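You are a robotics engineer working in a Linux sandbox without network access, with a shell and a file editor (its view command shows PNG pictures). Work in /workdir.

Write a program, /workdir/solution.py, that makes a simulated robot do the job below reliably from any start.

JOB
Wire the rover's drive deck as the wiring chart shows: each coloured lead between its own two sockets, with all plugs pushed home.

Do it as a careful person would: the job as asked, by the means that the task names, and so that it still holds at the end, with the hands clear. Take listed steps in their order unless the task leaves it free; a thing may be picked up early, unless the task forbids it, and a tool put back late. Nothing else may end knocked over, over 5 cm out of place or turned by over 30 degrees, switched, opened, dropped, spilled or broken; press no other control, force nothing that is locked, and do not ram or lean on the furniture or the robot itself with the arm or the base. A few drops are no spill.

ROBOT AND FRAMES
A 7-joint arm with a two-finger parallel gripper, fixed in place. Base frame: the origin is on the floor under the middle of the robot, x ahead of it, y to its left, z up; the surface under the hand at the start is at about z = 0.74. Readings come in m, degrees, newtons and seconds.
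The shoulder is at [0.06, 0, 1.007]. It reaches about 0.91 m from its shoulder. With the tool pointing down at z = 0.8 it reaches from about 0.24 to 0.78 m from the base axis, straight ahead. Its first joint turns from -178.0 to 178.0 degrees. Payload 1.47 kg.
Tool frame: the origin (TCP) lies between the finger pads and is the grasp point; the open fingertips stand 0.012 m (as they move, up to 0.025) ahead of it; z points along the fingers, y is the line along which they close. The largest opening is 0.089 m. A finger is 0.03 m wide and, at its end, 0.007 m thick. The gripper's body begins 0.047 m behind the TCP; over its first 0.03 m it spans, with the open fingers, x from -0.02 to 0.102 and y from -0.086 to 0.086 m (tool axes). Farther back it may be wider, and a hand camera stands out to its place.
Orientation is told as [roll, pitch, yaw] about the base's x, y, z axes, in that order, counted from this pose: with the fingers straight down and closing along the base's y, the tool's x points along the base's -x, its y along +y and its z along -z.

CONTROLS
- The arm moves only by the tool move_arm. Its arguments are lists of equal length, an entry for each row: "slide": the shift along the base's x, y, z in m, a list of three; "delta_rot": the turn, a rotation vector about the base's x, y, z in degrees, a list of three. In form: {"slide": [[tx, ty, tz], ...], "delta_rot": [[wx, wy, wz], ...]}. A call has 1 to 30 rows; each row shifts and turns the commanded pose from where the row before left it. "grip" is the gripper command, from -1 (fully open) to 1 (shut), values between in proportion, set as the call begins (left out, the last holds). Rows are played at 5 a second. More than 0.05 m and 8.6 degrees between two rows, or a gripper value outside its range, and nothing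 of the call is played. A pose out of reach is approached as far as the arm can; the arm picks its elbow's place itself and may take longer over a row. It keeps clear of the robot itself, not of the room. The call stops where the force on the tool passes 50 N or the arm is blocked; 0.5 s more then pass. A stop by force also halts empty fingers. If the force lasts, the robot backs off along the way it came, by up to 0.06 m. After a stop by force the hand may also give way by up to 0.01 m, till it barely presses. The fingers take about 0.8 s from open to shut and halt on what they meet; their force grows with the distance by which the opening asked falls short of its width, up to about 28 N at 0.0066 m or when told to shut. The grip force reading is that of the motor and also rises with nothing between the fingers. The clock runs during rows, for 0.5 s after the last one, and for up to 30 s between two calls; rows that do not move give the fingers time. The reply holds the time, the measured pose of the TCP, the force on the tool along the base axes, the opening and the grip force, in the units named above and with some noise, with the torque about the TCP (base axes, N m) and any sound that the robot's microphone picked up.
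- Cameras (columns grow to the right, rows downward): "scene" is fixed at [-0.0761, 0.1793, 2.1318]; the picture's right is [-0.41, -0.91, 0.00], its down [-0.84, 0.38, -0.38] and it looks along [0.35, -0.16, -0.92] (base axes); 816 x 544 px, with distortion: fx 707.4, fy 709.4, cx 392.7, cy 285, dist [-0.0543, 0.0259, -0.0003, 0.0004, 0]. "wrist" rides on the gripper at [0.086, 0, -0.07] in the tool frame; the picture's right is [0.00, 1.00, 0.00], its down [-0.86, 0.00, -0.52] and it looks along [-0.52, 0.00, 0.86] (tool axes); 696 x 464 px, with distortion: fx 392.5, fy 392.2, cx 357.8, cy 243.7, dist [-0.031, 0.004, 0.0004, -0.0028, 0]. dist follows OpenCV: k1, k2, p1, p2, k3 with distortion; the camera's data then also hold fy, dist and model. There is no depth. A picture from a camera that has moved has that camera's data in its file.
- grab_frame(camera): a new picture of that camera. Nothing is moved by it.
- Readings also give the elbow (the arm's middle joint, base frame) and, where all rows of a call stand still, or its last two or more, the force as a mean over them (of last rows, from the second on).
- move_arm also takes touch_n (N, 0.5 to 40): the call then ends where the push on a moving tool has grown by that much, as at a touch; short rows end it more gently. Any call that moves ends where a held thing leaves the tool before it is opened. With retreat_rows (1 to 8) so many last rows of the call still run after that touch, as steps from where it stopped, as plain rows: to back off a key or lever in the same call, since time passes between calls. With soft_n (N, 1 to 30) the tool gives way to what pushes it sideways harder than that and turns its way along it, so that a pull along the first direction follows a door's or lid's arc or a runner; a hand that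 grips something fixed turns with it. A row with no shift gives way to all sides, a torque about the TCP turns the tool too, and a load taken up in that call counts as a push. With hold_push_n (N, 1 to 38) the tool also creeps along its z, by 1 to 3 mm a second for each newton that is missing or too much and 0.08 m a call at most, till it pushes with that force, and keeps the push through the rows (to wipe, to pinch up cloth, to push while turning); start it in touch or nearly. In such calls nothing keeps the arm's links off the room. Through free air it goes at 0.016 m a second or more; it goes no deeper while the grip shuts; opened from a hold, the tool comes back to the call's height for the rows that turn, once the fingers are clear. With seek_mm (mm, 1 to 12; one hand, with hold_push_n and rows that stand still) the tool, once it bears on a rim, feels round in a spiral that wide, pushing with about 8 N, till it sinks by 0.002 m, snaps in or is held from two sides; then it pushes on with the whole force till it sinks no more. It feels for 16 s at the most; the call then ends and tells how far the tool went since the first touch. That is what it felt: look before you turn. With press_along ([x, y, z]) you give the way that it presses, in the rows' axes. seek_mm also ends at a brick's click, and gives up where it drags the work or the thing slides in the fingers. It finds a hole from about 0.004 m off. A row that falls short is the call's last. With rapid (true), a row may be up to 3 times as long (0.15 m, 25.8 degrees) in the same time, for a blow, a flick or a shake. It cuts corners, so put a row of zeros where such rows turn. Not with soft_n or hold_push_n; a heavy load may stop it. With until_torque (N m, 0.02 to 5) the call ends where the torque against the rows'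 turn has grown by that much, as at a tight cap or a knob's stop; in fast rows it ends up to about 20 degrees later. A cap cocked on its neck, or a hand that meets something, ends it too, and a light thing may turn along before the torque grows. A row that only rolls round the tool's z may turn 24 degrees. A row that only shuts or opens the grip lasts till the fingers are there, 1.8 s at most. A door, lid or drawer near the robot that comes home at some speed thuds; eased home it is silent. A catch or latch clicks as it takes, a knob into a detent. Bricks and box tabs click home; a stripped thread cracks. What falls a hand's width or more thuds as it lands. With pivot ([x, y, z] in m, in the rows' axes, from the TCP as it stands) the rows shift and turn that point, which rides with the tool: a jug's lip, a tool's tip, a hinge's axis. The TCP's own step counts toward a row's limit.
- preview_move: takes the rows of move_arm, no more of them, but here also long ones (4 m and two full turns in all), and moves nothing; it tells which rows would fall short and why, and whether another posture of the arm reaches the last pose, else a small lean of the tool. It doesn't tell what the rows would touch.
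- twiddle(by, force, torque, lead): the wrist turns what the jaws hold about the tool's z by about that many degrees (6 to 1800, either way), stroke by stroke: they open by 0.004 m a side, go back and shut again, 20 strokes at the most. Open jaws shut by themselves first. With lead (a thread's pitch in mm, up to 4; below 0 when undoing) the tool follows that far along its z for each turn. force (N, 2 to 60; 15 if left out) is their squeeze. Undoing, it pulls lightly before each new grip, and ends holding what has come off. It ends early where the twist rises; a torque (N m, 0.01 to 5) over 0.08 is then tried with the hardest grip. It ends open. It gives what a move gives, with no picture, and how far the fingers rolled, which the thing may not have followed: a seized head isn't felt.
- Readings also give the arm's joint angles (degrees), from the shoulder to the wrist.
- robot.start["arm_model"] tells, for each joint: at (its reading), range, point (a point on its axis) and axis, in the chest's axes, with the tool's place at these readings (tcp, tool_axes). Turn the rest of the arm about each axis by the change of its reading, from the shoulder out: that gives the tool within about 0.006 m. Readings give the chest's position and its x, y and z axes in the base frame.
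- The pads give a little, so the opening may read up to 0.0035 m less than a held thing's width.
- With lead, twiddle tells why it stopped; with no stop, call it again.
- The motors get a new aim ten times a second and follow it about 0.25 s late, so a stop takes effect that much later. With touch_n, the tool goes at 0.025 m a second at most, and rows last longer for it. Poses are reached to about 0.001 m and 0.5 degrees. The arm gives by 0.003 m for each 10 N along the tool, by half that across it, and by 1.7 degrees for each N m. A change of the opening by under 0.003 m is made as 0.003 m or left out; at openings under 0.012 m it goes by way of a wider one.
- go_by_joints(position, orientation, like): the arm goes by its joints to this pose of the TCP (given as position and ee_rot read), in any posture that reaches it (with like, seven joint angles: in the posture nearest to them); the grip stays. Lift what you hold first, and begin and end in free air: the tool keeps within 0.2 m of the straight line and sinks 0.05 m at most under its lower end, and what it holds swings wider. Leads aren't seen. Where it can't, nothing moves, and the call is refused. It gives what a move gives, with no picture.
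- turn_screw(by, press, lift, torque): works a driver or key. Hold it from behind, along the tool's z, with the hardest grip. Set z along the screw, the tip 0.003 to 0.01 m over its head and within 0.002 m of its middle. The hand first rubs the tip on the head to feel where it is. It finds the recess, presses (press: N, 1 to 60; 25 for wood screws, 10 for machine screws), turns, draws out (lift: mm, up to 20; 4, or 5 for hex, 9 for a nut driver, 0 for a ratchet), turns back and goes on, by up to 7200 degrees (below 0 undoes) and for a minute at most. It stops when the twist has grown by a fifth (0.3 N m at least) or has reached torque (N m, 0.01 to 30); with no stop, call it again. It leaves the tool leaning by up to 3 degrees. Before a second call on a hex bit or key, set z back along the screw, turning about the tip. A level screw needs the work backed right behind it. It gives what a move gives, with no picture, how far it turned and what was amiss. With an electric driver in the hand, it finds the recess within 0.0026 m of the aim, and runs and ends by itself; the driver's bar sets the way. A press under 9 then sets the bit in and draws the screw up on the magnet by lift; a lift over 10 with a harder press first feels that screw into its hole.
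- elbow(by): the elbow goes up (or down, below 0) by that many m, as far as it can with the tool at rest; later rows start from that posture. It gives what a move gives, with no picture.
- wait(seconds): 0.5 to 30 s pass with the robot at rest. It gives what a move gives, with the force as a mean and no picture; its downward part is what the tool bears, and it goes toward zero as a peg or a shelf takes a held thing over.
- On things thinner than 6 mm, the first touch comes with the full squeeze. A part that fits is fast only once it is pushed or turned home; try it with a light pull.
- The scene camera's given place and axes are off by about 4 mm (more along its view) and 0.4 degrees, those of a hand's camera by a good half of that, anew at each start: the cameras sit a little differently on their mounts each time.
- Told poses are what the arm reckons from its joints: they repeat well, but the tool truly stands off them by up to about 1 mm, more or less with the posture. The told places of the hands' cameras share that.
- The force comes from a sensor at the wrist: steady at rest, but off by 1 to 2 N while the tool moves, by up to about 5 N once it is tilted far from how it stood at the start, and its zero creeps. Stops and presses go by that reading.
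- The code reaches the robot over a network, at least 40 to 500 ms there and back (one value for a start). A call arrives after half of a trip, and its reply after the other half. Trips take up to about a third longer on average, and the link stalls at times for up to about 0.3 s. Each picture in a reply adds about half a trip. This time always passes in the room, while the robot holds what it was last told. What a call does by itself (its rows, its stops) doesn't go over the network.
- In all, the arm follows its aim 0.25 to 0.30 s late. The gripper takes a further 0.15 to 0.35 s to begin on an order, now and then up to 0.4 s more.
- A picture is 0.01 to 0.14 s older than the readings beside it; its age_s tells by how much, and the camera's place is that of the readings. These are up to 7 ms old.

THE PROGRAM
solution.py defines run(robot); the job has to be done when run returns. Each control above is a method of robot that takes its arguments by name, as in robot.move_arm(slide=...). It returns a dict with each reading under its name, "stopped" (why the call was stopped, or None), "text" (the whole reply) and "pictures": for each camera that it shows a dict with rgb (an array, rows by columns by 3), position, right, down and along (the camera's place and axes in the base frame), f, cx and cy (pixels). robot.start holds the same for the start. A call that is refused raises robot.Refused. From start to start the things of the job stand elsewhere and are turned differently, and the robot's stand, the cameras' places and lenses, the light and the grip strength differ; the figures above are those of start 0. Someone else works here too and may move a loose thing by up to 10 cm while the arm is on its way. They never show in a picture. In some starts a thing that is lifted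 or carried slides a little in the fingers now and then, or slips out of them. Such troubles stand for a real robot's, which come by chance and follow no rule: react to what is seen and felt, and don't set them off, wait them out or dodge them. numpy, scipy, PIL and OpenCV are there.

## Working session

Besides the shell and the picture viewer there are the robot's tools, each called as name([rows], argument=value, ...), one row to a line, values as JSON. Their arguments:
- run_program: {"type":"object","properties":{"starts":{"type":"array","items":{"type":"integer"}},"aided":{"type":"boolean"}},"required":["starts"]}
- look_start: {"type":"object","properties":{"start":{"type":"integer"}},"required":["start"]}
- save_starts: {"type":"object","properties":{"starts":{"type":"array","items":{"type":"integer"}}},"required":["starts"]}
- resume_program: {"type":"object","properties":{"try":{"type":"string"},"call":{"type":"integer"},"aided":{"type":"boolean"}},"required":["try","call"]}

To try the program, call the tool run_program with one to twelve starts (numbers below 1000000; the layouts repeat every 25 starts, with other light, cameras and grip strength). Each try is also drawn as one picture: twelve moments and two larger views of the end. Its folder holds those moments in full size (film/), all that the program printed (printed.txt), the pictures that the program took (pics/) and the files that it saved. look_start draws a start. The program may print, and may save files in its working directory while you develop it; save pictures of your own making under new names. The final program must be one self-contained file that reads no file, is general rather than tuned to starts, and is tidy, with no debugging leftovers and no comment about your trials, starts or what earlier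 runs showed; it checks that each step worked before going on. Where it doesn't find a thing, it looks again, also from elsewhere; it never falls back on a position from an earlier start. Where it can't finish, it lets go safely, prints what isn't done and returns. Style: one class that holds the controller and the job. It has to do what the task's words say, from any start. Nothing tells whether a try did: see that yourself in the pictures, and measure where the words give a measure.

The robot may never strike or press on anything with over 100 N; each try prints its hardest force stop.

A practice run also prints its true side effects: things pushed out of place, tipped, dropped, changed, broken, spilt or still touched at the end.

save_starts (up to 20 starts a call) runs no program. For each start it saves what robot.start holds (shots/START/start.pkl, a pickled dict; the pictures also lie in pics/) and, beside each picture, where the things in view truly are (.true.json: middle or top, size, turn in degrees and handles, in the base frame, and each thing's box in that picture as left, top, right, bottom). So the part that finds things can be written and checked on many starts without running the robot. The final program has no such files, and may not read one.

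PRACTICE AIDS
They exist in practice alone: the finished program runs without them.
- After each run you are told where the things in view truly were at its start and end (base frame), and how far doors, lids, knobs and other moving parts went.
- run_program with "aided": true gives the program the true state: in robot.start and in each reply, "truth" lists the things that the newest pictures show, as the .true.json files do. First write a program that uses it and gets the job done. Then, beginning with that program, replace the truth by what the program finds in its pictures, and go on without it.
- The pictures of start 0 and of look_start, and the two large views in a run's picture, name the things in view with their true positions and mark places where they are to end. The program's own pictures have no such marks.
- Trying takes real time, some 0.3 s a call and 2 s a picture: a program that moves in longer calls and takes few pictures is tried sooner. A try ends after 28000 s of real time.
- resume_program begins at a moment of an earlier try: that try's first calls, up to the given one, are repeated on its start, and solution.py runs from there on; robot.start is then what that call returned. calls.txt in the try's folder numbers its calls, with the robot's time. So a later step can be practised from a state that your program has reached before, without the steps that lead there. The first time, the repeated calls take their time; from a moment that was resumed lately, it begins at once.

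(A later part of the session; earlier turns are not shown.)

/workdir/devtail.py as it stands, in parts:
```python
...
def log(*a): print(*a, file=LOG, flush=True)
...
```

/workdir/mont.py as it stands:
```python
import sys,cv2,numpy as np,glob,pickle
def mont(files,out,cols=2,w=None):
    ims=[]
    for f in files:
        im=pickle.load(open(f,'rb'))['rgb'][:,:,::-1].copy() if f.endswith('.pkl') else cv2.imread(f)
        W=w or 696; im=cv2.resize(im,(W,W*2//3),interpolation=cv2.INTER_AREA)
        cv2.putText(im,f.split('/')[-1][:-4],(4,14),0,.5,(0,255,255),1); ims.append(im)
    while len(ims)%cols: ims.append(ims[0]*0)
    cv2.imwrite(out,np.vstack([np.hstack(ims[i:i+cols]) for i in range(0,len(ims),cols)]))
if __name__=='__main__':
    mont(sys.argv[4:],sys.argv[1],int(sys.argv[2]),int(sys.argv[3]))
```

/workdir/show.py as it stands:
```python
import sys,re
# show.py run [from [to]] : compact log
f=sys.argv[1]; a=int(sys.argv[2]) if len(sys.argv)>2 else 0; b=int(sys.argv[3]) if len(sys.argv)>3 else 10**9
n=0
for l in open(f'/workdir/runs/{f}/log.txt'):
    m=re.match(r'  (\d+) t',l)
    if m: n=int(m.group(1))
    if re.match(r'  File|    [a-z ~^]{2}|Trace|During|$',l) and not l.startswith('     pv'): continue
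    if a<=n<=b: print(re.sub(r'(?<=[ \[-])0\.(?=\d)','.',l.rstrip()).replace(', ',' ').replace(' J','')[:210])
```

View /workdir/v/a.png

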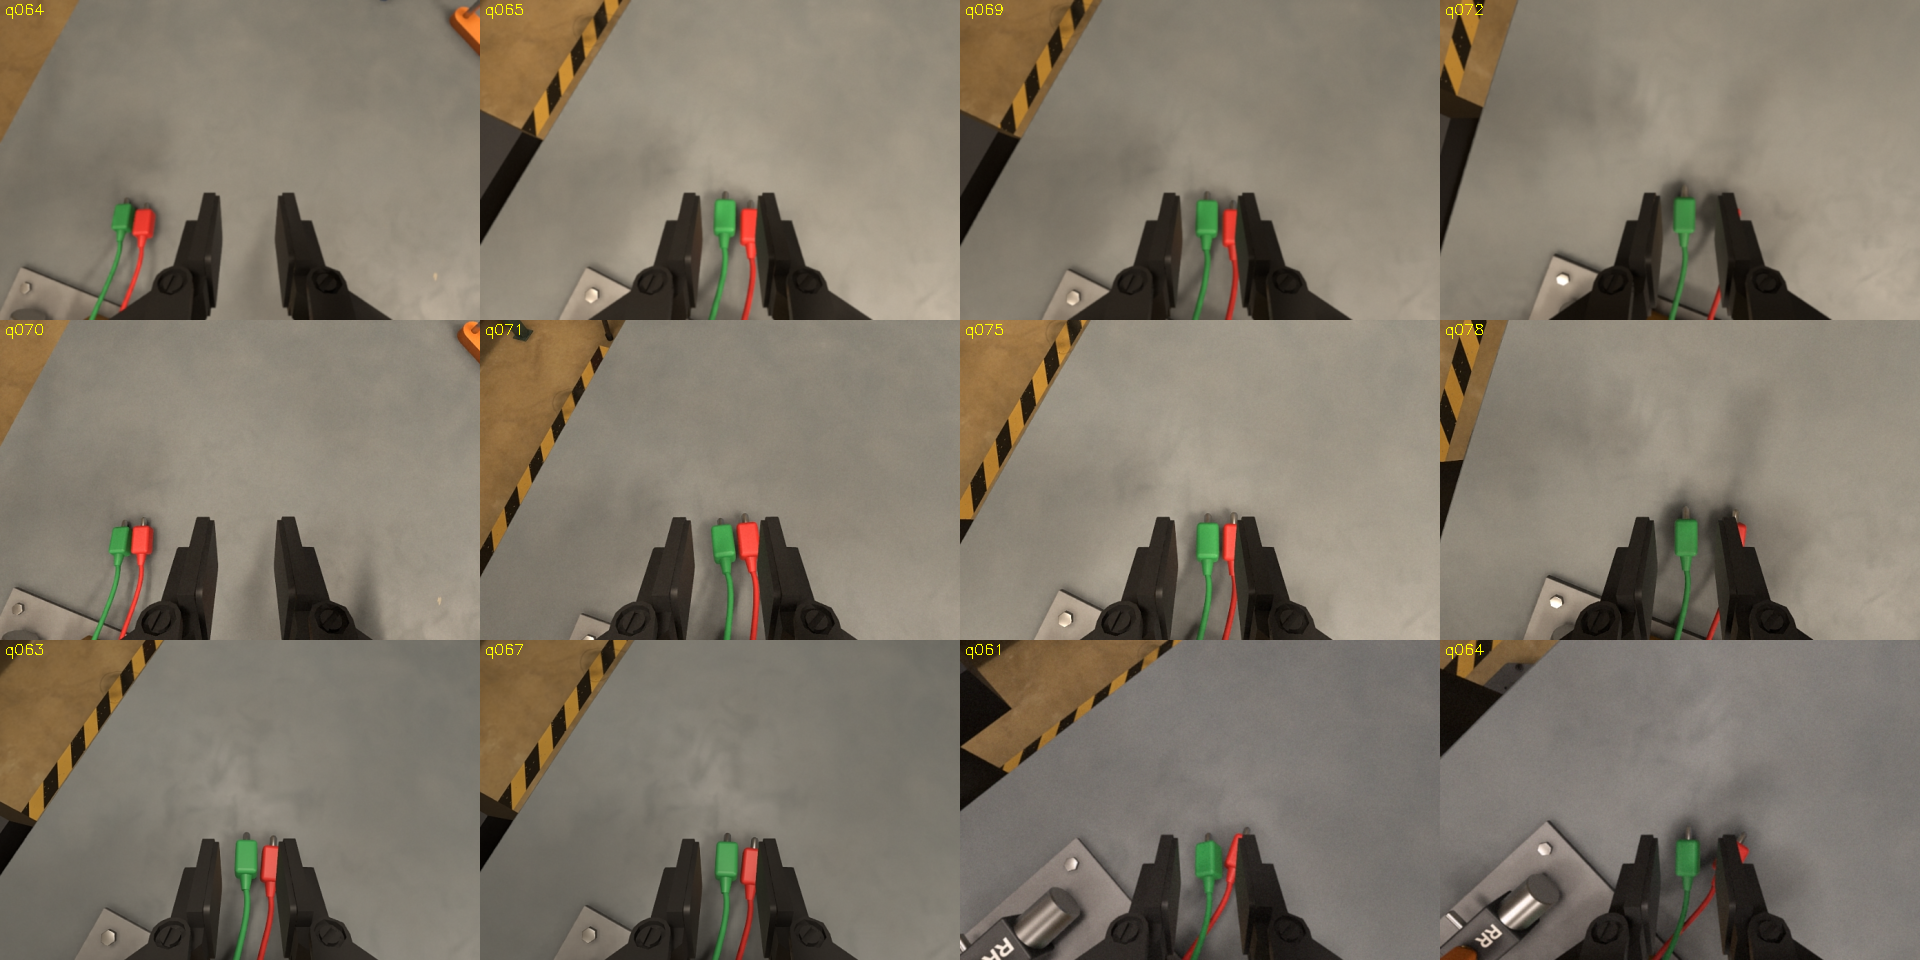

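```bash
cd /workdir && python3 show.py 025_start63 456 582 | grep -v "pv " | cut -c1-250; grep -c "pv " runs/025_start63/log.txt;  python3 show.py 025_start63 469 566 | grep "pv " | cut -c1-160 | sort | uniq -c | sort -rn | head
```

```text
  456 t781 mo4  [.6104 .1830 1.0124] [70.7 9.9] F [.6 .0 -.1] M [.03 .09 .01] .026 .0
wire_end [white] call 456
take [white] call 456
  457 t785 go0  [.5351 -.2698 1.1699] [-90.0 17.8] F [-.4 -.3 .6] M [.1 -.05 .01] .026 .3 [-13 10 -10 74 -14 88 66]
   pic 80
 find_plugs -> [[[.5385 -.2645 .7481 313.6 -.0139 .0081]] shot]
  460 t789 mo11 grip=0.4151 [.4412 -.3352 .9084] [-46.4 42.4] F [-.7 -.1 .9] M [.1 -.01 .05] .026 .1
   pic 81
   refit True [.5384 -.2644 .7529 318.0 28.7 7.3] 1.8s
  463 t794 mo4 grip=0.4089 [.5383 -.2664 .8481] [-42.0 31.0] F [-.4 -.1 .5] M [.06 -.01 .02] .026 .1
   pic 82
   refit True [.5382 -.2644 .7540 318.8 28.3 15.0] 4.1s
  466 t799 mo3 grip=0.3857 [.5350 -.2612 .8084] [-41.2 31.8] F [-.2 .0 .8] M [.07 .03 .0] .026 .1
  467 t802 mo3 touc=8 [.5318 -.2587 .7791] [-41.2 31.6] F [-.3 -.2 .6] M [.07 .01 .01] .026 .1
  468 t803 mo1 grip=1.0000 [.5317 -.2588 .7791] [-41.2 31.6] F [-.3 -.2 .6] M [.08 .01 .01] .016 27.9
  469 t804 mo2  [.5324 -.2598 .8190] [-41.1 31.8] F [-.4 .0 .5] M [.06 .01 .0] .016 28.1
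bring_second [LF 4] call 469
bring_second !! the socket is out of reach
wire_end !! the socket is out of reach
wire_end [white] call 511
bring_second [LF 4] call 511
bring_second !! the socket is out of reach
wire_end !! the socket is out of reach
wire_end [white] call 553
put_back [] call 553
 lay_ways -> [-88.6 -84.6 -80.6 -68.6]
  565 t822 mo10  [.6350 -.2326 .8019] [-52.8 45.1] F [-.8 -.3 1.1] M [.15 .0 .07] .016 27.8
  566 t824 mo2 touc=5 [.6340 -.2338 .7736] [-52.3 45.4] F [-.8 -.2 1.6] M [.13 -.01 .08] .016 28.1  stopped in row 2: the force on the tool changed by as much as was asked; the commanded pose now lies on the ro
  567 t826 mo1 grip=0.4151 [.6340 -.2338 .7736] [-52.3 45.4] F [-1.1 -.3 1.2] M [.15 -.03 .1] .026 .1
  568 t827 mo3  [.6335 -.2340 .8084] [-52.3 45.4] F [-.8 -.2 1.0] M [.13 -.01 .07] .026 .1
disentangle [] call 568
  569 t834 mo5 touc=4 [.6763 -.2887 .9312] [-52.4 45.4] F [-1.0 -.4 .9] M [.14 -.04 .09] .026 .0
  570 t835 mo4  [.6760 -.2885 .9336] [-51.9 44.9] F [-1.0 -.4 1.0] M [.15 -.02 .1] .026 .1  out of reach approached as far as the arm can: row 2 (row 2: joint 7 at its end (1 is at the shoulder); short by .038 
take [white] call 570
  571 t836 mo4  [.6753 -.2890 .9350] [-51.9 44.8] F [-.8 -.4 1.1] M [.16 -.01 .09] .026 .1  out of reach approached as far as the arm can: row 2 (row 2: joint 7 at its end (1 is at the shoulder); short by .038 
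  572 t840 go0  [.5354 -.2688 1.1697] [-89.9 18.0] F [-.4 -.4 .9] M [.13 -.05 .01] .026 .1 [-10 10 -15 75 -14 88 66]
   pic 83
 find_plugs -> [[[.6391 -.2420 .7509 324.3 11.0 14.1]] shot]
  575 t844 mo12 grip=0.4151 [.5565 -.3310 .9124] [-35.9 42.0] F [-.5 -.2 1.0] M [.1 .03 .03] .026 .0
   pic 84
   refit True [.6383 -.2424 .7548 326.5 19.9 16.3] .3s
  578 t846 mo5 grip=0.3825 [.6264 -.2352 .8478] [-33.6 40.1] F [-.3 -.1 .8] M [.07 .05 .01] .026 .0
   pic 85
   refit True [.6384 -.2416 .7527 326.6 22.9 8.5] 4.2s
  581 t852 mo3 grip=0.4048 [.6302 -.2355 .8067] [-33.0 37.1] F [-.4 .0 .9] M [.07 .03 .0] .026 .0
  582 t854 mo3 touc=8 [.6301 -.2361 .7774] [-33.6 36.9] F [-.2 -.2 .9] M [.08 .05 .02] .026 .1
94
      8      pv would fall short: row 2 3 4 5 6 7 8 9 (row 2: joint 7 at its end (1 is at the shoulder); short by .007 m and 2.0 degrees; another posture of t
      6      pv would fall short: row 2 3 4 5 6 7 8 9 10 (row 2: joint 7 at its end (1 is at the shoulder); short by .007 m and 2.0 degrees; another posture
      4      pv would fall short: row 2 3 4 5 6 7 8 9 10 11 12 (row 2: joint 7 at its end (1 is at the shoulder); short by .007 m and 2.0 degrees; another
      4      pv would fall short: row 2 3 4 5 6 7 8 (row 2: joint 7 at its end (1 is at the shoulder); short by .007 m and 2.0 degrees; another posture of the
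      2      pv would fall short: row 6 7 8 9 10 11 12 13 (row 6: joint 6 7 at its end (1 is at the shoulder); short by .011 m and 14.0 degrees; another post
      2      pv would fall short: row 6 7 8 9 10 11 12 13 (row 6: joint 6 7 at its end (1 is at the shoulder); short by .008 m and 9.0 degrees; another postu
      2      pv would fall short: row 6 7 8 9 10 11 12 (row 6: joint 6 7 at its end (1 is at the shoulder); short by .014 m and 14.0 degrees; another posture
      2      pv would fall short: row 6 7 8 9 10 11 (row 6: joint 6 7 at its end (1 is at the shoulder); short by .023 m and 20.0 degrees; another posture of t
      2      pv would fall short: row 6 7 8 9 10 11 (row 6: joint 6 7 at its end (1 is at the shoulder); short by .023 m and 16.0 degrees; another posture of t
      2      pv would fall short: row 6 7 8 9 10 (row 6: joint 5 6 at its end (1 is at the shoulder); short by .034 m and 18.0 degrees; another posture of the a
```

```bash
cd /workdir && python3 show.py 025_start73 71 186 | grep -v " wa0 " | cut -c1-215
```

```text
  71 t116 mo6  [.4719 -.0060 1.0132] [100.1 -15.0] F [.1 -.2 .3] M [.04 .05 .0] .0258 .1
wire_end [white] call 71
take [white] call 71
  72 t118 go0  [.5340 .3189 1.1695] [90.2 17.7] F [-.2 -.5 -.1] M [.06 -.05 -.01] .0258 .2 [9 16 24 68 8 88 -58]
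   pic 18
 find_plugs -> [[[.3303 .2412 .7522 193.8 24.1 11.8] [.5975 .2916 .7570 358.2 42.2 -13.3]] shot]
  77 t123 mo18 grip=0.4151 [.3116 .3600 .9152] [-166.2 36.3] F [-1.0 -.4 1.1] M [.04 -.22 -.02] .0258 .1 [14 26 38 99 6 89 -143]
   pic 19
   refit True [.3294 .2406 .7501 190.9 8.8 21.7] 1.3s
  80 t126 mo5 grip=0.3716 [.3609 .2465 .8400] [-169.1 51.1] F [-1.4 -.7 1.2] M [.03 -.28 -.05] .0289 .0
   pic 20
   refit True [.3288 .2411 .7480 184.8 .0481 .0085] 3.7s
  83 t132 mo3 grip=0.4151 [.3476 .2431 .7985] [-175.2 46.0] F [-1.6 -.5 1.4] M [.01 -.33 -.04] .0258 .0
  84 t134 mo3 touc=8 [.3440 .2423 .7690] [-175.2 46.0] F [-1.2 -.5 1.5] M [.0 -.3 -.04] .0258 .1
  85 t135 mo1 grip=1.0000 [.3440 .2423 .7691] [-175.2 46.0] F [-1.4 -.6 1.6] M [.02 -.32 -.05] .016 28.1
  86 t136 mo2  [.3433 .2429 .8088] [-175.5 45.8] F [-1.8 -.8 .9] M [.03 -.32 -.07] .016 27.6
bring_first [4] call 86
 lay_ways -> [-80.0 -84.0 -76.0 -88.0]
  88 t143 mo30  [.5243 -.0897 .9276] [100.1 30.8] F [-.4 -.2 -.2] M [.02 -.08 -.03] .016 27.5 [-31 15 9 106 24 78 -131]
  89 t146 mo13  [.5195 -.0190 .8610] [56.5 -30.0] F [-.2 -.3 .9] M [.1 -.06 .0] .016 28.0 [-2 21 11 109 -27 74 -34]
plug_in [4] call 89
   pic 21 believed [-3.9  0.  26.3] a44 off-vertical 14
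set_in [[.5144 -.0276 .7723] 56.5 -30.0] call 90
  91 t148 mo2  [.5196 -.0196 .8330] [56.6 -29.9] F [-.3 -.4 .8] M [.1 -.07 .0] .016 27.9
  92 t149 mo2 touc=6 [.5204 -.0199 .8184] [56.6 -30.1] F [-.4 -.4 .8] M [.1 -.08 .01] .016 27.4
swivel [14.0 56.5 [.5144 -.0276 .7723]] call 92
  93 t151 mo7 hold=13 [.5211 -.0185 .8117] [56.2 -31.0] F [-8.5 -2.4 14.8] M [-.17 .28 .0] .016 27.8
  94 t153 mo5 hold=13 grip=0.7075 [.5210 -.0184 .8117] [55.9 -31.0] F [-8.1 -2.6 13.2] M [-.1 .26 -.02] .016 17.3
  95 t155 mo6 hold=13 [.5240 -.0143 .8113] [55.8 -31.3] F [-7.8 -5.4 11.9] M [-.25 .32 -.02] .0163 17.4
  96 t156 mo3 hold=13 [.5252 -.0128 .8101] [55.9 -31.2] F [-6.8 -4.3 13.2] M [-.24 .36 -.06] .0163 17.7
  97 t158 mo5 hold=10 grip=1.0000 soft=1 [.5244 -.0131 .8105] [56.6 -30.0] F [-1.0 -1.3 9.1] M [-.04 .01 .01] .0163 28.2
  98 t174 mo3 hold=28 seek=6 soft=1 [.5242 -.0127 .8099] [55.3 -29.7] F [-.1 1.2 10.6] M [-.02 .02 .01] .016 27.8  the tool went since the first touch: [-.0002 .0005 -.0006]
  99 t176 mo6 hold=24 [.5246 -.0126 .8089] [55.6 -30.2] F [-4.4 1.7 24.8] M [-.22 .33 -.06] .016 27.3
feel_tip [.7723] call 99
  103 t181 mo2  [.5221 -.0142 .8149] [55.6 -29.8] F [-.2 -.4 .8] M [.11 -.05 -.01] .016 27.7
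 set_in -> False
set_in [[.5144 -.0276 .7723] 56.5 -30.0] call 106
  107 t185 mo3  [.5213 -.0170 .8303] [56.6 -20.3] F [-.6 -.5 .4] M [.09 -.09 .01] .016 27.9
  108 t187 mo2 touc=6 [.5213 -.0161 .8153] [56.6 -20.8] F [-.5 -1.2 4.0] M [.05 -.01 .0] .016 27.7
  109 t204 mo3 hold=28 seek=6 soft=1 [.5238 -.0154 .8103] [58.3 -25.6] F [-1.1 .0 10.6] M [.02 .04 -.01] .016 28.0  the tool went since the first touch: [.0023 .0007 -.005]
  110 t206 mo6 hold=24 [.5240 -.0152 .8101] [57.9 -25.9] F [-5.9 -1.0 23.8] M [-.21 .3 -.04] .016 28.2
feel_tip [.7723] call 110
  114 t210 mo2  [.5212 -.0158 .8173] [57.9 -25.1] F [-.5 -.3 .4] M [.06 -.07 .02] .016 27.8
 set_in -> False
  118 t215 mo5  [.5214 -.0161 .8625] [57.9 -25.4] F [-.1 -.4 .6] M [.09 -.02 -.01] .016 27.7
disentangle [] call 118
  119 t219 mo3 touc=4 [.5214 -.0163 .9323] [57.9 -25.4] F [-.2 -.3 .8] M [.1 -.04 .0] .016 28.0
plug_in !! the plug did not go home
wire_end !! the plug did not go home
wire_end [white] call 119
bring_first [4] call 119
 lay_ways -> [-88.0 -84.0 -80.0 -68.0]
  121 t226 mo30  [.5136 -.0318 .8638] [87.8 -.4000] F [-.1 -.4 -.3] M [.06 -.02 .0] .016 28.2 [-13 5 10 129 -2 46 -90]
  122 t227 mo3  [.5147 -.0231 .8565] [86.7 -14.1] F [-.1 -.3 .3] M [.05 .0 .0] .016 27.6
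plug_in [4] call 122
   pic 22 believed [-6.6  .9 19.9] a33 off-vertical 19
set_in [[.5142 -.0276 .7724] 86.7 -14.1] call 123
  124 t228 mo2  [.5124 -.0257 .8299] [86.7 -14.1] F [-.3 -.4 .3] M [.08 -.03 .01] .016 28.1
  125 t230 mo2 touc=6 [.5137 -.0244 .8171] [86.5 -14.2] F [-.4 -.1 .5] M [.0 -.03 .01] .016 28.0  stopped in row 2: the force on the tool changed by as much as was asked; the commanded pose now lies on the row'
swivel [19.2 86.7 [.5142 -.0276 .7724]] call 125
  126 t232 mo7 hold=13 [.5152 -.0209 .8149] [86.4 -14.4] F [-.9 -1.8 7.3] M [-.11 .0 .01] .016 27.6
  127 t249 mo3 hold=13 seek=6 [.5147 -.0234 .8138] [86.1 -13.9] F [.2 4.4 8.3] M [.21 .01 .0] .016 27.9  the tool went since the first touch: [-.0006 -.0025 -.0008]
  128 t251 mo5 hold=13 grip=0.7075 [.5149 -.0242 .8131] [86.4 -13.9] F [-1.6 3.7 12.3] M [.15 .09 -.01] .016 17.6
  129 t254 mo10 hold=13 [.5150 -.0204 .8128] [85.5 -15.2] F [-1.2 -11.5 13.2] M [-.49 .07 -.01] .016 17.4
  130 t255 mo5 hold=13 [.5155 -.0146 .8122] [85.6 -15.1] F [-.1 -9.6 11.0] M [-.41 .03 .0] .016 17.7
  131 t257 mo5 hold=10 grip=1.0000 soft=1 [.5154 -.0152 .8120] [86.0 -14.2] F [.9 -1.7 8.4] M [-.1 -.03 .01] .016 27.6
  132 t274 mo3 hold=28 seek=6 soft=1 [.5166 -.0161 .8117] [85.1 -12.9] F [.7 .9 10.0] M [-.07 .0 -.02] .016 27.7  the tool went since the first touch: [.0014 -.0007 -.0002]
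  133 t276 mo6 hold=24 [.5170 -.0157 .8109] [85.0 -13.2] F [-6.1 2.1 23.3] M [-.18 .29 -.07] .016 28.4
feel_tip [.7724] call 133
  137 t280 mo2  [.5136 -.0174 .8167] [85.1 -12.6] F [-.1 -.3 .1] M [.07 .0 .0] .016 28.2
 set_in -> False
set_in [[.5142 -.0276 .7724] 86.7 -14.1] call 140
  141 t284 mo2  [.5155 -.0161 .8302] [86.7 -10.4] F [-.1 -.3 .0] M [.05 -.01 .0] .016 27.6
  142 t286 mo2 touc=6 [.5156 -.0165 .8150] [86.6 -10.8] F [-.9 -.4 3.3] M [-.01 .01 .0] .016 27.8
  143 t303 mo3 hold=28 seek=6 soft=1 [.5160 -.0151 .8105] [86.5 -14.4] F [3.7 -2.5 .9] M [-.06 -.12 .06] .016 27.7  the tool went since the first touch: [-.0001 .0017 -.0039]
  144 t305 mo6 hold=24 [.5164 -.0147 .8101] [86.1 -14.9] F [-6.3 -2.3 24.0] M [-.34 .22 -.06] .016 27.6
feel_tip [.7724] call 144
  148 t309 mo2  [.5140 -.0135 .8165] [86.5 -14.2] F [.2 -.4 .2] M [.08 .04 -.01] .016 28.0
 set_in -> False
  152 t314 mo5  [.5139 -.0136 .8613] [86.4 -14.3] F [.1 -.4 -.1] M [.06 .03 -.01] .016 28.0
disentangle [] call 152
  153 t318 mo3 touc=4 [.5141 -.0132 .9327] [86.4 -14.3] F [.0 -.1 -.1] M [.04 .02 .0] .016 27.5
plug_in !! the plug did not go home
wire_end !! the plug did not go home
wire_end [white] call 153
put_back [] call 153
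  155 t324 mo28  [.5966 .3700 .8023] [.1000 50.2] F [.7 -.3 -.8] M [.05 .03 .02] .016 28.1 [30 36 11 106 -101 34 126]
  156 t326 mo2 touc=5 [.5963 .3716 .7738] [.1000 49.9] F [.4 -.5 2.2] M [.04 .0 -.01] .016 27.7
  157 t328 mo1 grip=0.4151 [.5952 .3710 .7718] [.1000 49.9] F [.7 -.1 -.5] M [.03 .05 -.01] .0258 .0
  158 t329 mo3  [.5961 .3705 .8068] [.1000 49.9] F [.9 -.4 -.9] M [.07 .02 .04] .0258 .0
  159 t331 mo7  [.5958 .3712 1.0129] [.1000 30.0] F [.4 .0 -.4] M [.01 .04 -.01] .0258 .1
take [white] call 159
  160 t334 go0  [.5345 .3185 1.1699] [89.8 17.9] F [-.2 .1 -.5] M [.0 -.05 -.01] .0258 .0 [8 16 25 69 8 87 -58]
   pic 23
 find_plugs -> [[[.6051 .3689 .7480 -2.1 -.0021 -.0010] [.3540 .3082 .7511 195.5 22.2 1.7]] shot]
  165 t339 mo18 grip=0.4151 [.5908 .4903 .9057] [-1.8 42.0] F [1.0 .0 -.7] M [.02 .07 -.01] .0258 .1 [57 38 -10 85 -45 37 84]
   pic 24
   refit True [.6036 .3686 .7553 -4.2 30.7 -21.5] 1.9s
  168 t343 mo5 grip=0.3719 [.6068 .3677 .8491] [-4.0 29.6] F [.7 -.1 -.4] M [.02 .1 -.01] .0289 .1
   pic 25
   refit True [.6040 .3688 .7563 -3.8 28.0 -23.3] 3.6s
  171 t348 mo3 grip=0.3678 [.5987 .3695 .8107] [-4.0 31.9] F [.6 -.1 -.4] M [.03 .07 .0] .0289 .1
  172 t350 mo3 touc=8 [.5969 .3694 .7815] [-3.5 31.9] F [.6 -.2 -.5] M [.05 .05 .01] .0289 .0
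  173 t352 mo1 grip=1.0000 [.5970 .3694 .7817] [-3.5 31.9] F [.6 -.3 -.4] M [.05 .05 .02] .016 27.7
  174 t353 mo2  [.5958 .3693 .8212] [-4.0 32.0] F [.5 -.1 -.4] M [.04 .07 -.01] .016 28.1
bring_first [4] call 174
 lay_ways -> [-68.0 -72.0 -64.0 -60.0]
  176 t360 mo30  [.5455 -.1074 .9492] [112.1 24.8] F [-.3 -.3 .0] M [.01 -.07 -.03] .016 27.5 [-18 19 -3 95 19 84 -139]
  177 t363 mo14  [.5222 -.0145 .8622] [56.5 -26.1] F [-.3 -.3 .8] M [.09 -.06 .01] .016 28.0 [7 18 0 111 -21 70 -39]
plug_in [4] call 177
   pic 26 believed [-6.9  0.  26.2] a30 off-vertical 4
set_in [[.5144 -.0276 .7723] 56.5 -26.1] call 178
  179 t365 mo2  [.5235 -.0143 .8330] [56.5 -26.1] F [-.4 -.2 .8] M [.08 -.09 .01] .016 27.6
  180 t366 mo2 touc=6 [.5231 -.0142 .8189] [56.5 -25.8] F [-.1 -.2 .6] M [.06 -.04 -.01] .016 28.2
  181 t375 mo3 hold=28 seek=6 soft=1 [.5293 -.0073 .8078] [55.3 -33.5] F [-.7 -.6 1.7] M [.16 -.14 .01] .016 27.7  the tool went since the first touch: [.0057 .0066 -.0087] stopped in row 3: it sank and bears a
rock_home [56.5 2] call 181
  182 t377 mo3 hold=14 [.5280 -.0102 .8091] [54.9 -28.9] F [-5.8 .5 15.3] M [-.13 .25 -.06] .016 27.9
  183 t379 mo7 hold=35 soft=1 [.5271 -.0095 .8058] [55.1 -29.0] F [-.5 -.9 32.3] M [-.24 .23 -.01] .016 27.7  heard: snap
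 set_in -> True
  184 t380 mo4 hold=2 soft=1 [.5263 -.0103 .8062] [55.8 -27.8] F [.3 .6 5.9] M [.03 -.07 .02] .016 28.0
  185 t382 mo1 grip=0.4151 [.5264 -.0103 .8063] [55.8 -27.8] F [-.5 -.2 .9] M [.07 -.1 .02] .0258 .1
  186 t383 mo3  [.5244 -.0107 .8379] [55.3 -28.2] F [-.5 -.4 1.1] M [.1 -.09 .01] .0258 .1
```

```bash
cd /workdir && A=runs/025_start73; python3 mont.py v/a.png 3 620 $A/q019.png $A/q020.png $A/q021.png $A/q022.png $A/q025.png $A/q026.png
```

```text
(no output)
```

View /workdir/v/a.png

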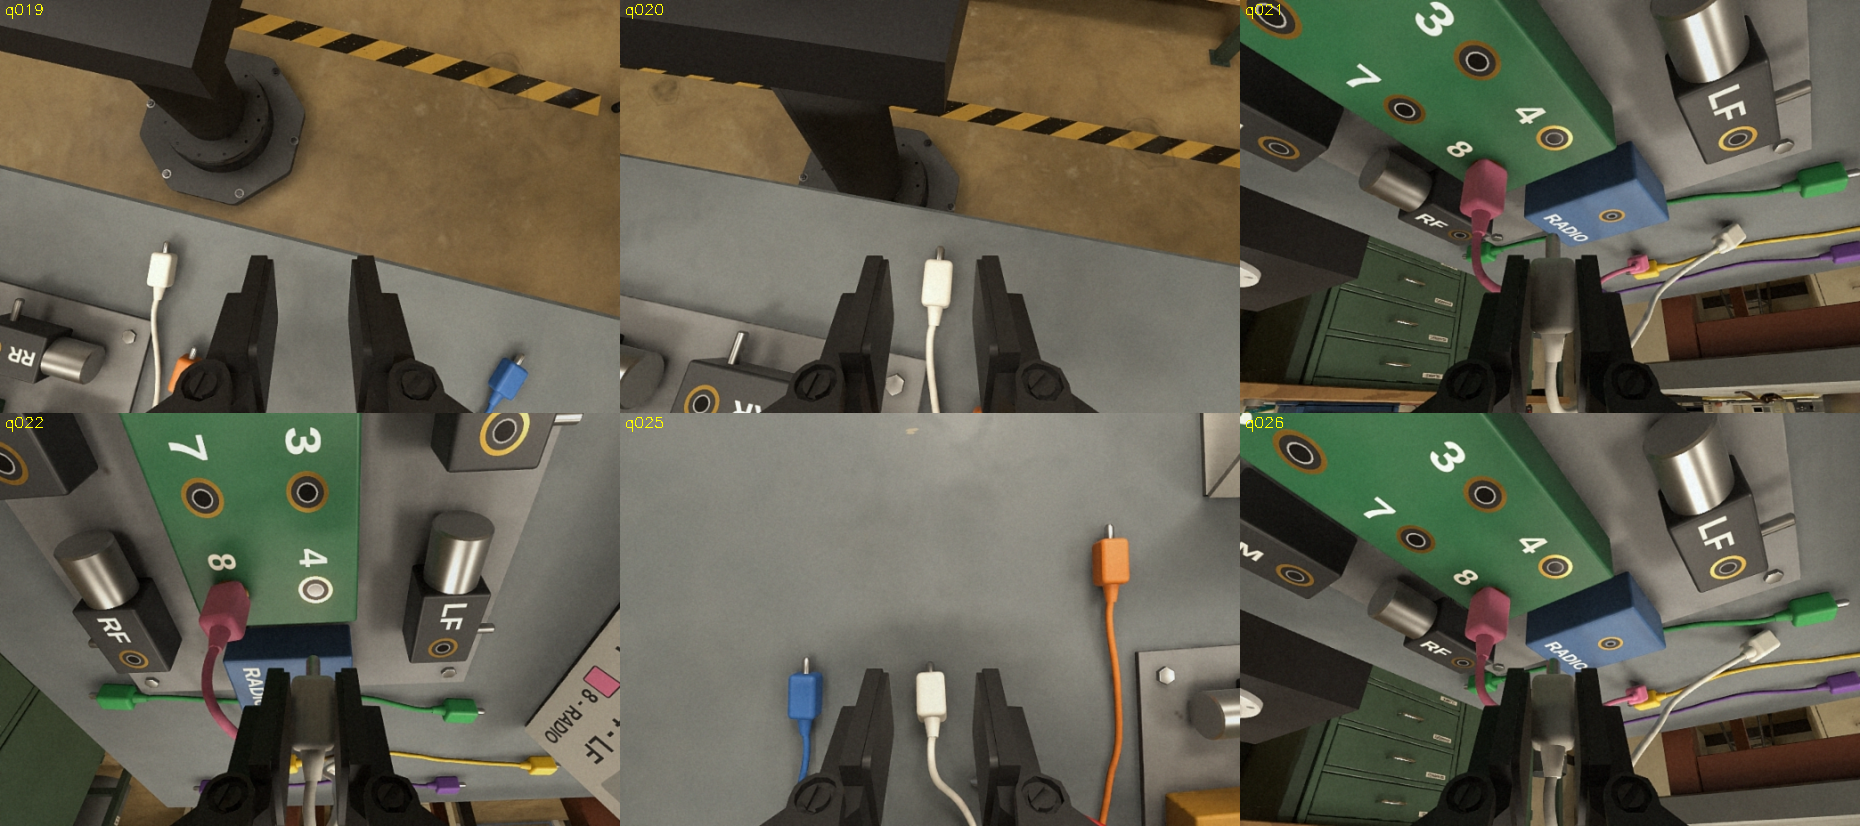

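```bash
cd /workdir && cat > t_24.py <<'E'
import re,glob,sys,numpy as np
for d in sorted(sum((glob.glob(f'runs/{r}*') for r in sys.argv[1:]),[])):
    L=open(d+'/log.txt').read().split('\n'); land=None; sw=''
    for i,l in enumerate(L):
        if l.startswith('plug_in ['): name=l.split()[1]; n=0
        if l.startswith('set_in ['): sw=''; n+=1
        if l.startswith('swivel ['): sw=l.split()[1]
        if 'touc=6' in l: land=float(re.search(r'\[\S+ \S+ (\S+)\]',l).group(1))
        if 'hold=28' in l: seek=l
        if 'hold=24' in l:
            z=float(re.search(r'\[\S+ \S+ (\S+)\]',l).group(1)); zs=float(re.search(r'\[\S+ \S+ (\S+)\]',seek).group(1))
            nxt='snap' if 'snap' in l else L[i+1].split()[0]
            later=next((x for x in L[i:] if 'snap' in x),''); zh=re.search(r'\[\S+ \S+ (\S+)\]',later)
            res=next(x for x in L[i:] if 'set_in ->' in x or '!!' in x)
            print(d[5:],name,n,sw,f'seek {1000*(land-.003-zs):.1f} 24N {1000*(land-.003-z):.1f} home {1000*(land-.003-float(zh.group(1))) if zh else 0:.1f}',re.search(r'F \[.*?\]',l).group(0),re.search(r'touch: \[.*?\]',seek).group(0) if 'touch:' in seek else '',nxt,res.strip()[:30])
E
python3 t_24.py 020 021 022 024 025 | cut -c1-210
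```

```text
020_start0 [RM] 0 [14.2 seek 1.8 24N 2.1 home 8.3 F [-2.4, 5.1, 23.2] touch: [-0.0011, 0.0006, -0.0007] 329 feel_tip !! something other th
020_start2 [7] 0 [14.1 seek 4.0 24N 6.1 home 10.8 F [-4.4, 0.7, 23.1] touch: [-0.0028, -0.0009, -0.0021] 269 take !! the hand did not get w
020_start2 [5] 0 [14.3 seek 4.4 24N 9.0 home 9.0 F [-4.1, 5.0, 23.4] touch: [-0.0011, 0.0018, -0.0002] snap take !! the hand did not get w
020_start2 [5] 0 [13.9 seek 4.9 24N 5.9 home 11.3 F [-4.1, -1.9, 23.3] touch: [-0.0018, -0.0012, 0.0001] 603 plug_in !! the plug did not go
021_start1 [6] 1  seek 4.9 24N 9.5 home 9.5 F [-2.9, 3.5, 23.3] touch: [0.0008, 0.0001, -0.0029] snap set_in -> True
021_start1 [LR] 1  seek 7.3 24N 11.4 home 11.4 F [-2.6, -2.4, 23.2] touch: [0.0003, -0.0005, -0.0016] snap set_in -> True
021_start14 [1] 1  seek 7.2 24N 11.4 home 11.4 F [-4.8, 3.3, 23.7] touch: [0.001, 0.0006, -0.0026] snap set_in -> True
021_start14 [4] 1  seek 5.1 24N 5.7 home 13.2 F [-8.0, 14.5, 25.4] touch: [0.001, -0.0009, -0.0027] feel_tip set_in -> False
021_start14 [7] 1 [14.0 seek 4.4 24N 4.8 home 8.2 F [-12.1, 2.9, 23.8] touch: [0.0011, 0.0, -0.0002] feel_tip set_in -> False
021_start14 [BATTERY] 1  seek 5.8 24N 9.9 home 9.9 F [-14.7, -2.6, 22.8] touch: [0.0006, 0.0006, -0.003] snap set_in -> True
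021_start16 [1] 1  seek 4.7 24N 5.7 home 10.8 F [1.4, -5.7, 23.7] touch: [-0.0012, 0.0002, -0.0023] rock_home set_in -> True
021_start2 [6] 1  seek 4.3 24N 5.1 home 12.2 F [-1.3, -12.2, 24.7] touch: [-0.0029, 0.0008, -0.0024] feel_tip set_in -> False
021_start2 [7] 1 [14.1 seek 5.4 24N 6.5 home 10.1 F [-3.8, -6.9, 23.8] touch: [-0.0044, -0.0015, -0.0032] feel_tip set_in -> False
021_start2 [7] 1  seek 3.8 24N 4.3 home 16.5 F [-9.5, 5.1, 22.5] touch: [0.0011, 0.0034, -0.0003] feel_tip set_in -> False
021_start3 [RF] 1  seek 3.5 24N 4.4 home 12.4 F [-6.9, -3.6, 23.6] touch: [-0.0015, 0.0017, -0.0023] feel_tip set_in -> False
021_start5 [7] 1 [14.1 seek 8.2 24N 8.5 home 13.7 F [-7.8, 1.8, 21.9] touch: [-0.0012, -0.0007, -0.0042] rock_home set_in -> True
021_start5 [LM] 1  seek 6.6 24N 10.7 home 10.7 F [-4.0, -2.1, 18.6] touch: [-0.0016, -0.0007, -0.0027] snap set_in -> True
021_start6 [4] 1 [14.0 seek 4.5 24N 8.3 home 8.3 F [-5.0, 0.7, 24.3] touch: [-0.0008, 0.0005, -0.0006] snap set_in -> True
021_start6 [3] 1 [14.2 seek 5.5 24N 9.3 home 9.3 F [-7.8, 1.3, 23.5] touch: [0.0015, -0.0006, -0.0002] snap set_in -> True
021_start8 [RR] 1  seek 9.7 24N 10.7 home 13.6 F [-4.7, -1.3, 25.2] touch: [-0.0015, 0.0017, -0.005] rock_home set_in -> True
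021_start8 [LR] 1  seek -2.2 24N -2.1 home 9.9 F [-2.5, -2.0, 24.7] touch: [-0.0048, -0.0067, -0.0007] feel_tip set_in -> False
021_start8 [LF] 1  seek 2.5 24N 7.7 home 7.7 F [-5.4, 2.9, 23.1] touch: [0.0005, -0.0007, -0.0026] snap set_in -> True
022_start1 [1] 1  seek 7.9 24N 11.1 home 11.1 F [6.0, -0.1, 23.6] touch: [-0.0018, -0.0006, -0.0023] snap set_in -> True
022_start1 [LR] 1  seek 7.7 24N 11.8 home 11.8 F [-6.1, -1.3, 24.9] touch: [0.0005, -0.0002, -0.0026] snap set_in -> True
022_start1 [LF] 1  seek 4.6 24N 6.2 home 11.3 F [-13.6, -4.6, 24.3] touch: [0.0011, 0.0007, -0.0023] rock_home set_in -> True
022_start14 [1] 1  seek 6.8 24N 11.2 home 11.2 F [-4.5, 0.0, 25.6] touch: [-0.0006, 0.0005, -0.0026] snap set_in -> True
022_start14 [7] 1 [13.9 seek 4.9 24N 8.9 home 8.9 F [-10.9, 3.0, 25.7] touch: [-0.0001, -0.0001, -0.0007] snap set_in -> True
022_start14 [RF] 1  seek 7.0 24N 10.8 home 10.8 F [0.6, 1.1, 23.8] touch: [-0.004, -0.0015, -0.0026] snap set_in -> True
022_start17 [6] 1  seek 4.5 24N 5.6 home 14.1 F [-5.2, -11.5, 26.8] touch: [-0.001, 0.0014, -0.0021] rock_home set_in -> True
022_start2 [7] 1 [14.0 seek 8.5 24N 10.3 home 10.3 F [-0.1, 1.5, 22.6] touch: [-0.0035, -0.0015, -0.0056] snap set_in -> True
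022_start2 [LM] 1  seek 7.0 24N 11.5 home 11.5 F [-4.8, 1.7, 24.6] touch: [0.0, 0.0014, -0.002] snap set_in -> True
022_start2 [LR] 1  seek 6.5 24N 11.2 home 11.2 F [-7.5, 1.1, 25.3] touch: [0.002, 0.0008, -0.0039] snap set_in -> True
022_start21 [6] 1  seek 6.4 24N 9.7 home 9.7 F [-6.4, 0.1, 23.6] touch: [-0.0006, -0.0013, -0.0044] snap set_in -> True
022_start21 [RF] 1  seek 4.7 24N 6.6 home 11.8 F [-4.5, 2.7, 24.2] touch: [-0.0034, -0.0025, -0.0034] rock_home set_in -> True
022_start3 [2] 1  seek 5.1 24N 6.5 home 10.5 F [-4.1, 2.7, 25.4] touch: [0.0012, 0.0001, -0.0024] rock_home set_in -> True
022_start3 [RF] 1  seek 5.0 24N 5.9 home 11.2 F [-8.8, -4.7, 23.3] touch: [0.0008, 0.0015, -0.0019] rock_home set_in -> True
022_start3 [LR] 2  seek 14.9 24N 15.0 home 12.9 F [0.4, 0.6, 23.8] touch: [0.0102, 0.0005, -0.0051] rock_home set_in -> False
022_start3 [LR] 1  seek 9.6 24N 10.0 home 12.6 F [-4.1, 4.3, 24.6] touch: [0.0065, -0.0003, 0.0001] rock_home set_in -> False
022_start3 [LR] 2  seek 16.8 24N 17.0 home 12.5 F [1.1, -6.6, 24.3] touch: [0.0048, -0.008, -0.0041] rock_home set_in -> False
022_start3 [LF] 1  seek 4.7 24N 6.2 home 11.0 F [-11.4, 5.4, 23.1] touch: [0.0015, -0.0008, -0.0025] rock_home set_in -> True
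022_start6 [4] 1 [14.0 seek 5.6 24N 9.8 home 9.8 F [-9.8, 2.2, 23.7] touch: [0.0017, -0.0002, -0.0008] snap set_in -> True
022_start6 [7] 1 [13.8 seek 7.2 24N 7.6 home 12.2 F [-4.6, -1.8, 24.2] touch: [-0.0022, -0.0015, -0.0039] rock_home set_in -> True
024_start26 [LF] 1  seek 7.3 24N 11.8 home 11.8 F [-5.4, -1.2, 17.4] touch: [0.0034, 0.0005, -0.0036] snap set_in -> True
024_start29 [LM] 1  seek 7.4 24N 11.2 home 11.2 F [-5.2, 0.0, 22.9] touch: [0.0026, 0.0008, -0.0032] snap set_in -> True
024_start35 [3] 1  seek 8.1 24N 10.6 home 10.6 F [-15.3, -1.7, 24.7] touch: [-0.0009, 0.0029, -0.0063] snap set_in -> True
024_start35 [LF] 1  seek 7.5 24N 8.4 home 13.0 F [-5.5, 1.7, 24.1] touch: [0.0035, -0.0008, -0.0035] rock_home set_in -> True
024_start36 [2] 1  seek 5.4 24N 9.9 home 9.9 F [0.2, 1.8, 20.3] touch: [-0.0029, 0.0004, -0.0033] snap set_in -> True
024_start42 [1] 1  seek 5.5 24N 7.0 home 11.5 F [-7.5, -0.5, 24.2] touch: [0.0007, 0.0001, -0.0023] rock_home set_in -> True
024_start42 [6] 1  seek 4.0 24N 5.1 home 10.0 F [3.9, -6.1, 23.3] touch: [0.0002, -0.0021, -0.0023] feel_tip set_in -> False
024_start42 [LF] 1  seek 5.8 24N 6.9 home 12.3 F [-3.6, 2.2, 23.7] touch: [0.0007, 0.0003, -0.0019] rock_home set_in -> True
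024_start45 [1] 1  seek 5.2 24N 6.5 home 11.8 F [-6.3, -5.3, 23.5] touch: [-0.0026, 0.0008, -0.0024] rock_home set_in -> True
024_start45 [LF] 1  seek 7.9 24N 8.7 home 13.5 F [-6.5, -1.1, 23.2] touch: [0.0035, -0.0005, -0.0027] rock_home set_in -> True
024_start47 [RR] 1 [19.2 seek 4.4 24N 8.3 home 8.3 F [-4.0, -4.3, 24.7] touch: [0.0, 0.0014, -0.0004] snap set_in -> True
024_start49 [4] 1  seek 6.2 24N 10.9 home 10.9 F [-6.0, 0.9, 25.8] touch: [-0.0016, 0.0007, -0.0029] snap set_in -> True
025_start50 [6] 1  seek 7.0 24N 11.9 home 11.9 F [-8.8, -11.0, 13.8] touch: [0.0006, -0.0028, -0.0044] snap set_in -> True
025_start50 [RM] 1  seek 5.2 24N 6.5 home 12.1 F [-2.1, -4.4, 23.9] touch: [-0.0011, 0.002, -0.0024] rock_home set_in -> True
025_start56 [1] 1  seek 6.6 24N 10.4 home 10.4 F [-9.7, 0.6, 22.5] touch: [-0.001, -0.0002, -0.0025] snap set_in -> True
025_start57 [RR] 1  seek 6.7 24N 9.1 home 9.0 F [-5.1, -2.3, 24.0] touch: [-0.0017, 0.0037, -0.0043] rock_home set_in -> True
025_start58 [5] 1  seek 4.2 24N 5.0 home 9.3 F [-9.9, 0.2, 24.5] touch: [0.0003, 0.0016, -0.0018] rock_home set_in -> True
025_start62 [3] 1  seek 5.7 24N 9.6 home 10.9 F [2.0, -11.4, 16.7] touch: [-0.0003, -0.001, -0.0019] rock_home set_in -> True
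025_start63 [1] 1  seek 6.0 24N 10.7 home 10.7 F [-2.2, -6.4, 17.8] touch: [-0.0022, -0.0003, -0.0025] snap set_in -> True
025_start63 [RF] 1  seek 6.3 24N 10.0 home 10.0 F [-2.1, 2.4, 22.2] touch: [-0.0018, 0.0011, -0.003] snap set_in -> True
025_start64 [LR] 1  seek 7.6 24N 11.5 home 11.5 F [-8.0, -1.9, 25.0] touch: [0.002, -0.0015, -0.0028] snap set_in -> True
025_start65 [7] 1 [14.2 seek 1.8 24N 2.7 home 9.9 F [-7.5, 1.1, 22.8] touch: [-0.0004, -0.0005, 0.0002] feel_tip set_in -> False
025_start69 [2] 1 [13.8 seek 4.8 24N 5.8 home 8.5 F [-6.3, 1.5, 23.2] touch: [0.0011, 0.0005, -0.0003] feel_tip set_in -> False
025_start69 [LF] 1  seek 3.8 24N 5.1 home 11.4 F [-5.9, 4.6, 23.6] touch: [0.0001, 0.0006, -0.0023] feel_tip set_in -> False
025_start71 [7] 1 [14.1 seek 6.3 24N 9.4 home 9.4 F [-9.6, 4.8, 23.6] touch: [0.0004, -0.001, -0.0014] snap set_in -> True
025_start73 [4] 1 [14.0 seek 5.5 24N 6.5 home 9.6 F [-4.4, 1.7, 24.8] touch: [-0.0002, 0.0005, -0.0006] feel_tip set_in -> False
025_start73 [4] 2  seek 2.0 24N 2.2 home 6.5 F [-5.9, -1.0, 23.8] touch: [0.0023, 0.0007, -0.005] feel_tip set_in -> False
025_start73 [4] 1 [19.2 seek 2.4 24N 3.2 home 8.3 F [-6.1, 2.1, 23.3] touch: [0.0014, -0.0007, -0.0002] feel_tip set_in -> False
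025_start73 [4] 2  seek 1.5 24N 1.9 home 6.2 F [-6.3, -2.3, 24.0] touch: [-0.0001, 0.0017, -0.0039] feel_tip set_in -> False
025_start73 [5] 1  seek 5.3 24N 6.4 home 11.8 F [-13.1, -3.5, 24.6] touch: [-0.0009, 0.0001, -0.0023] rock_home set_in -> True
025_start73 [3] 1  seek 5.4 24N 9.1 home 9.1 F [-7.4, 2.8, 21.2] touch: [0.0014, 0.0005, -0.002] snap set_in -> True
025_start73 [2] 1  seek 4.7 24N 9.3 home 9.3 F [-4.4, 0.5, 23.9] touch: [0.0019, -0.0004, -0.0029] snap set_in -> True
025_start73 [LM] 1  seek 4.2 24N 5.2 home 6.8 F [-10.7, 6.5, 22.6] touch: [0.0032, -0.0002, -0.0024] rock_home set_in -> True
025_start73 [BATTERY] 1  seek 5.0 24N 8.8 home 8.8 F [-6.8, 6.5, 25.1] touch: [0.0002, 0.0005, -0.0019] snap set_in -> True
```

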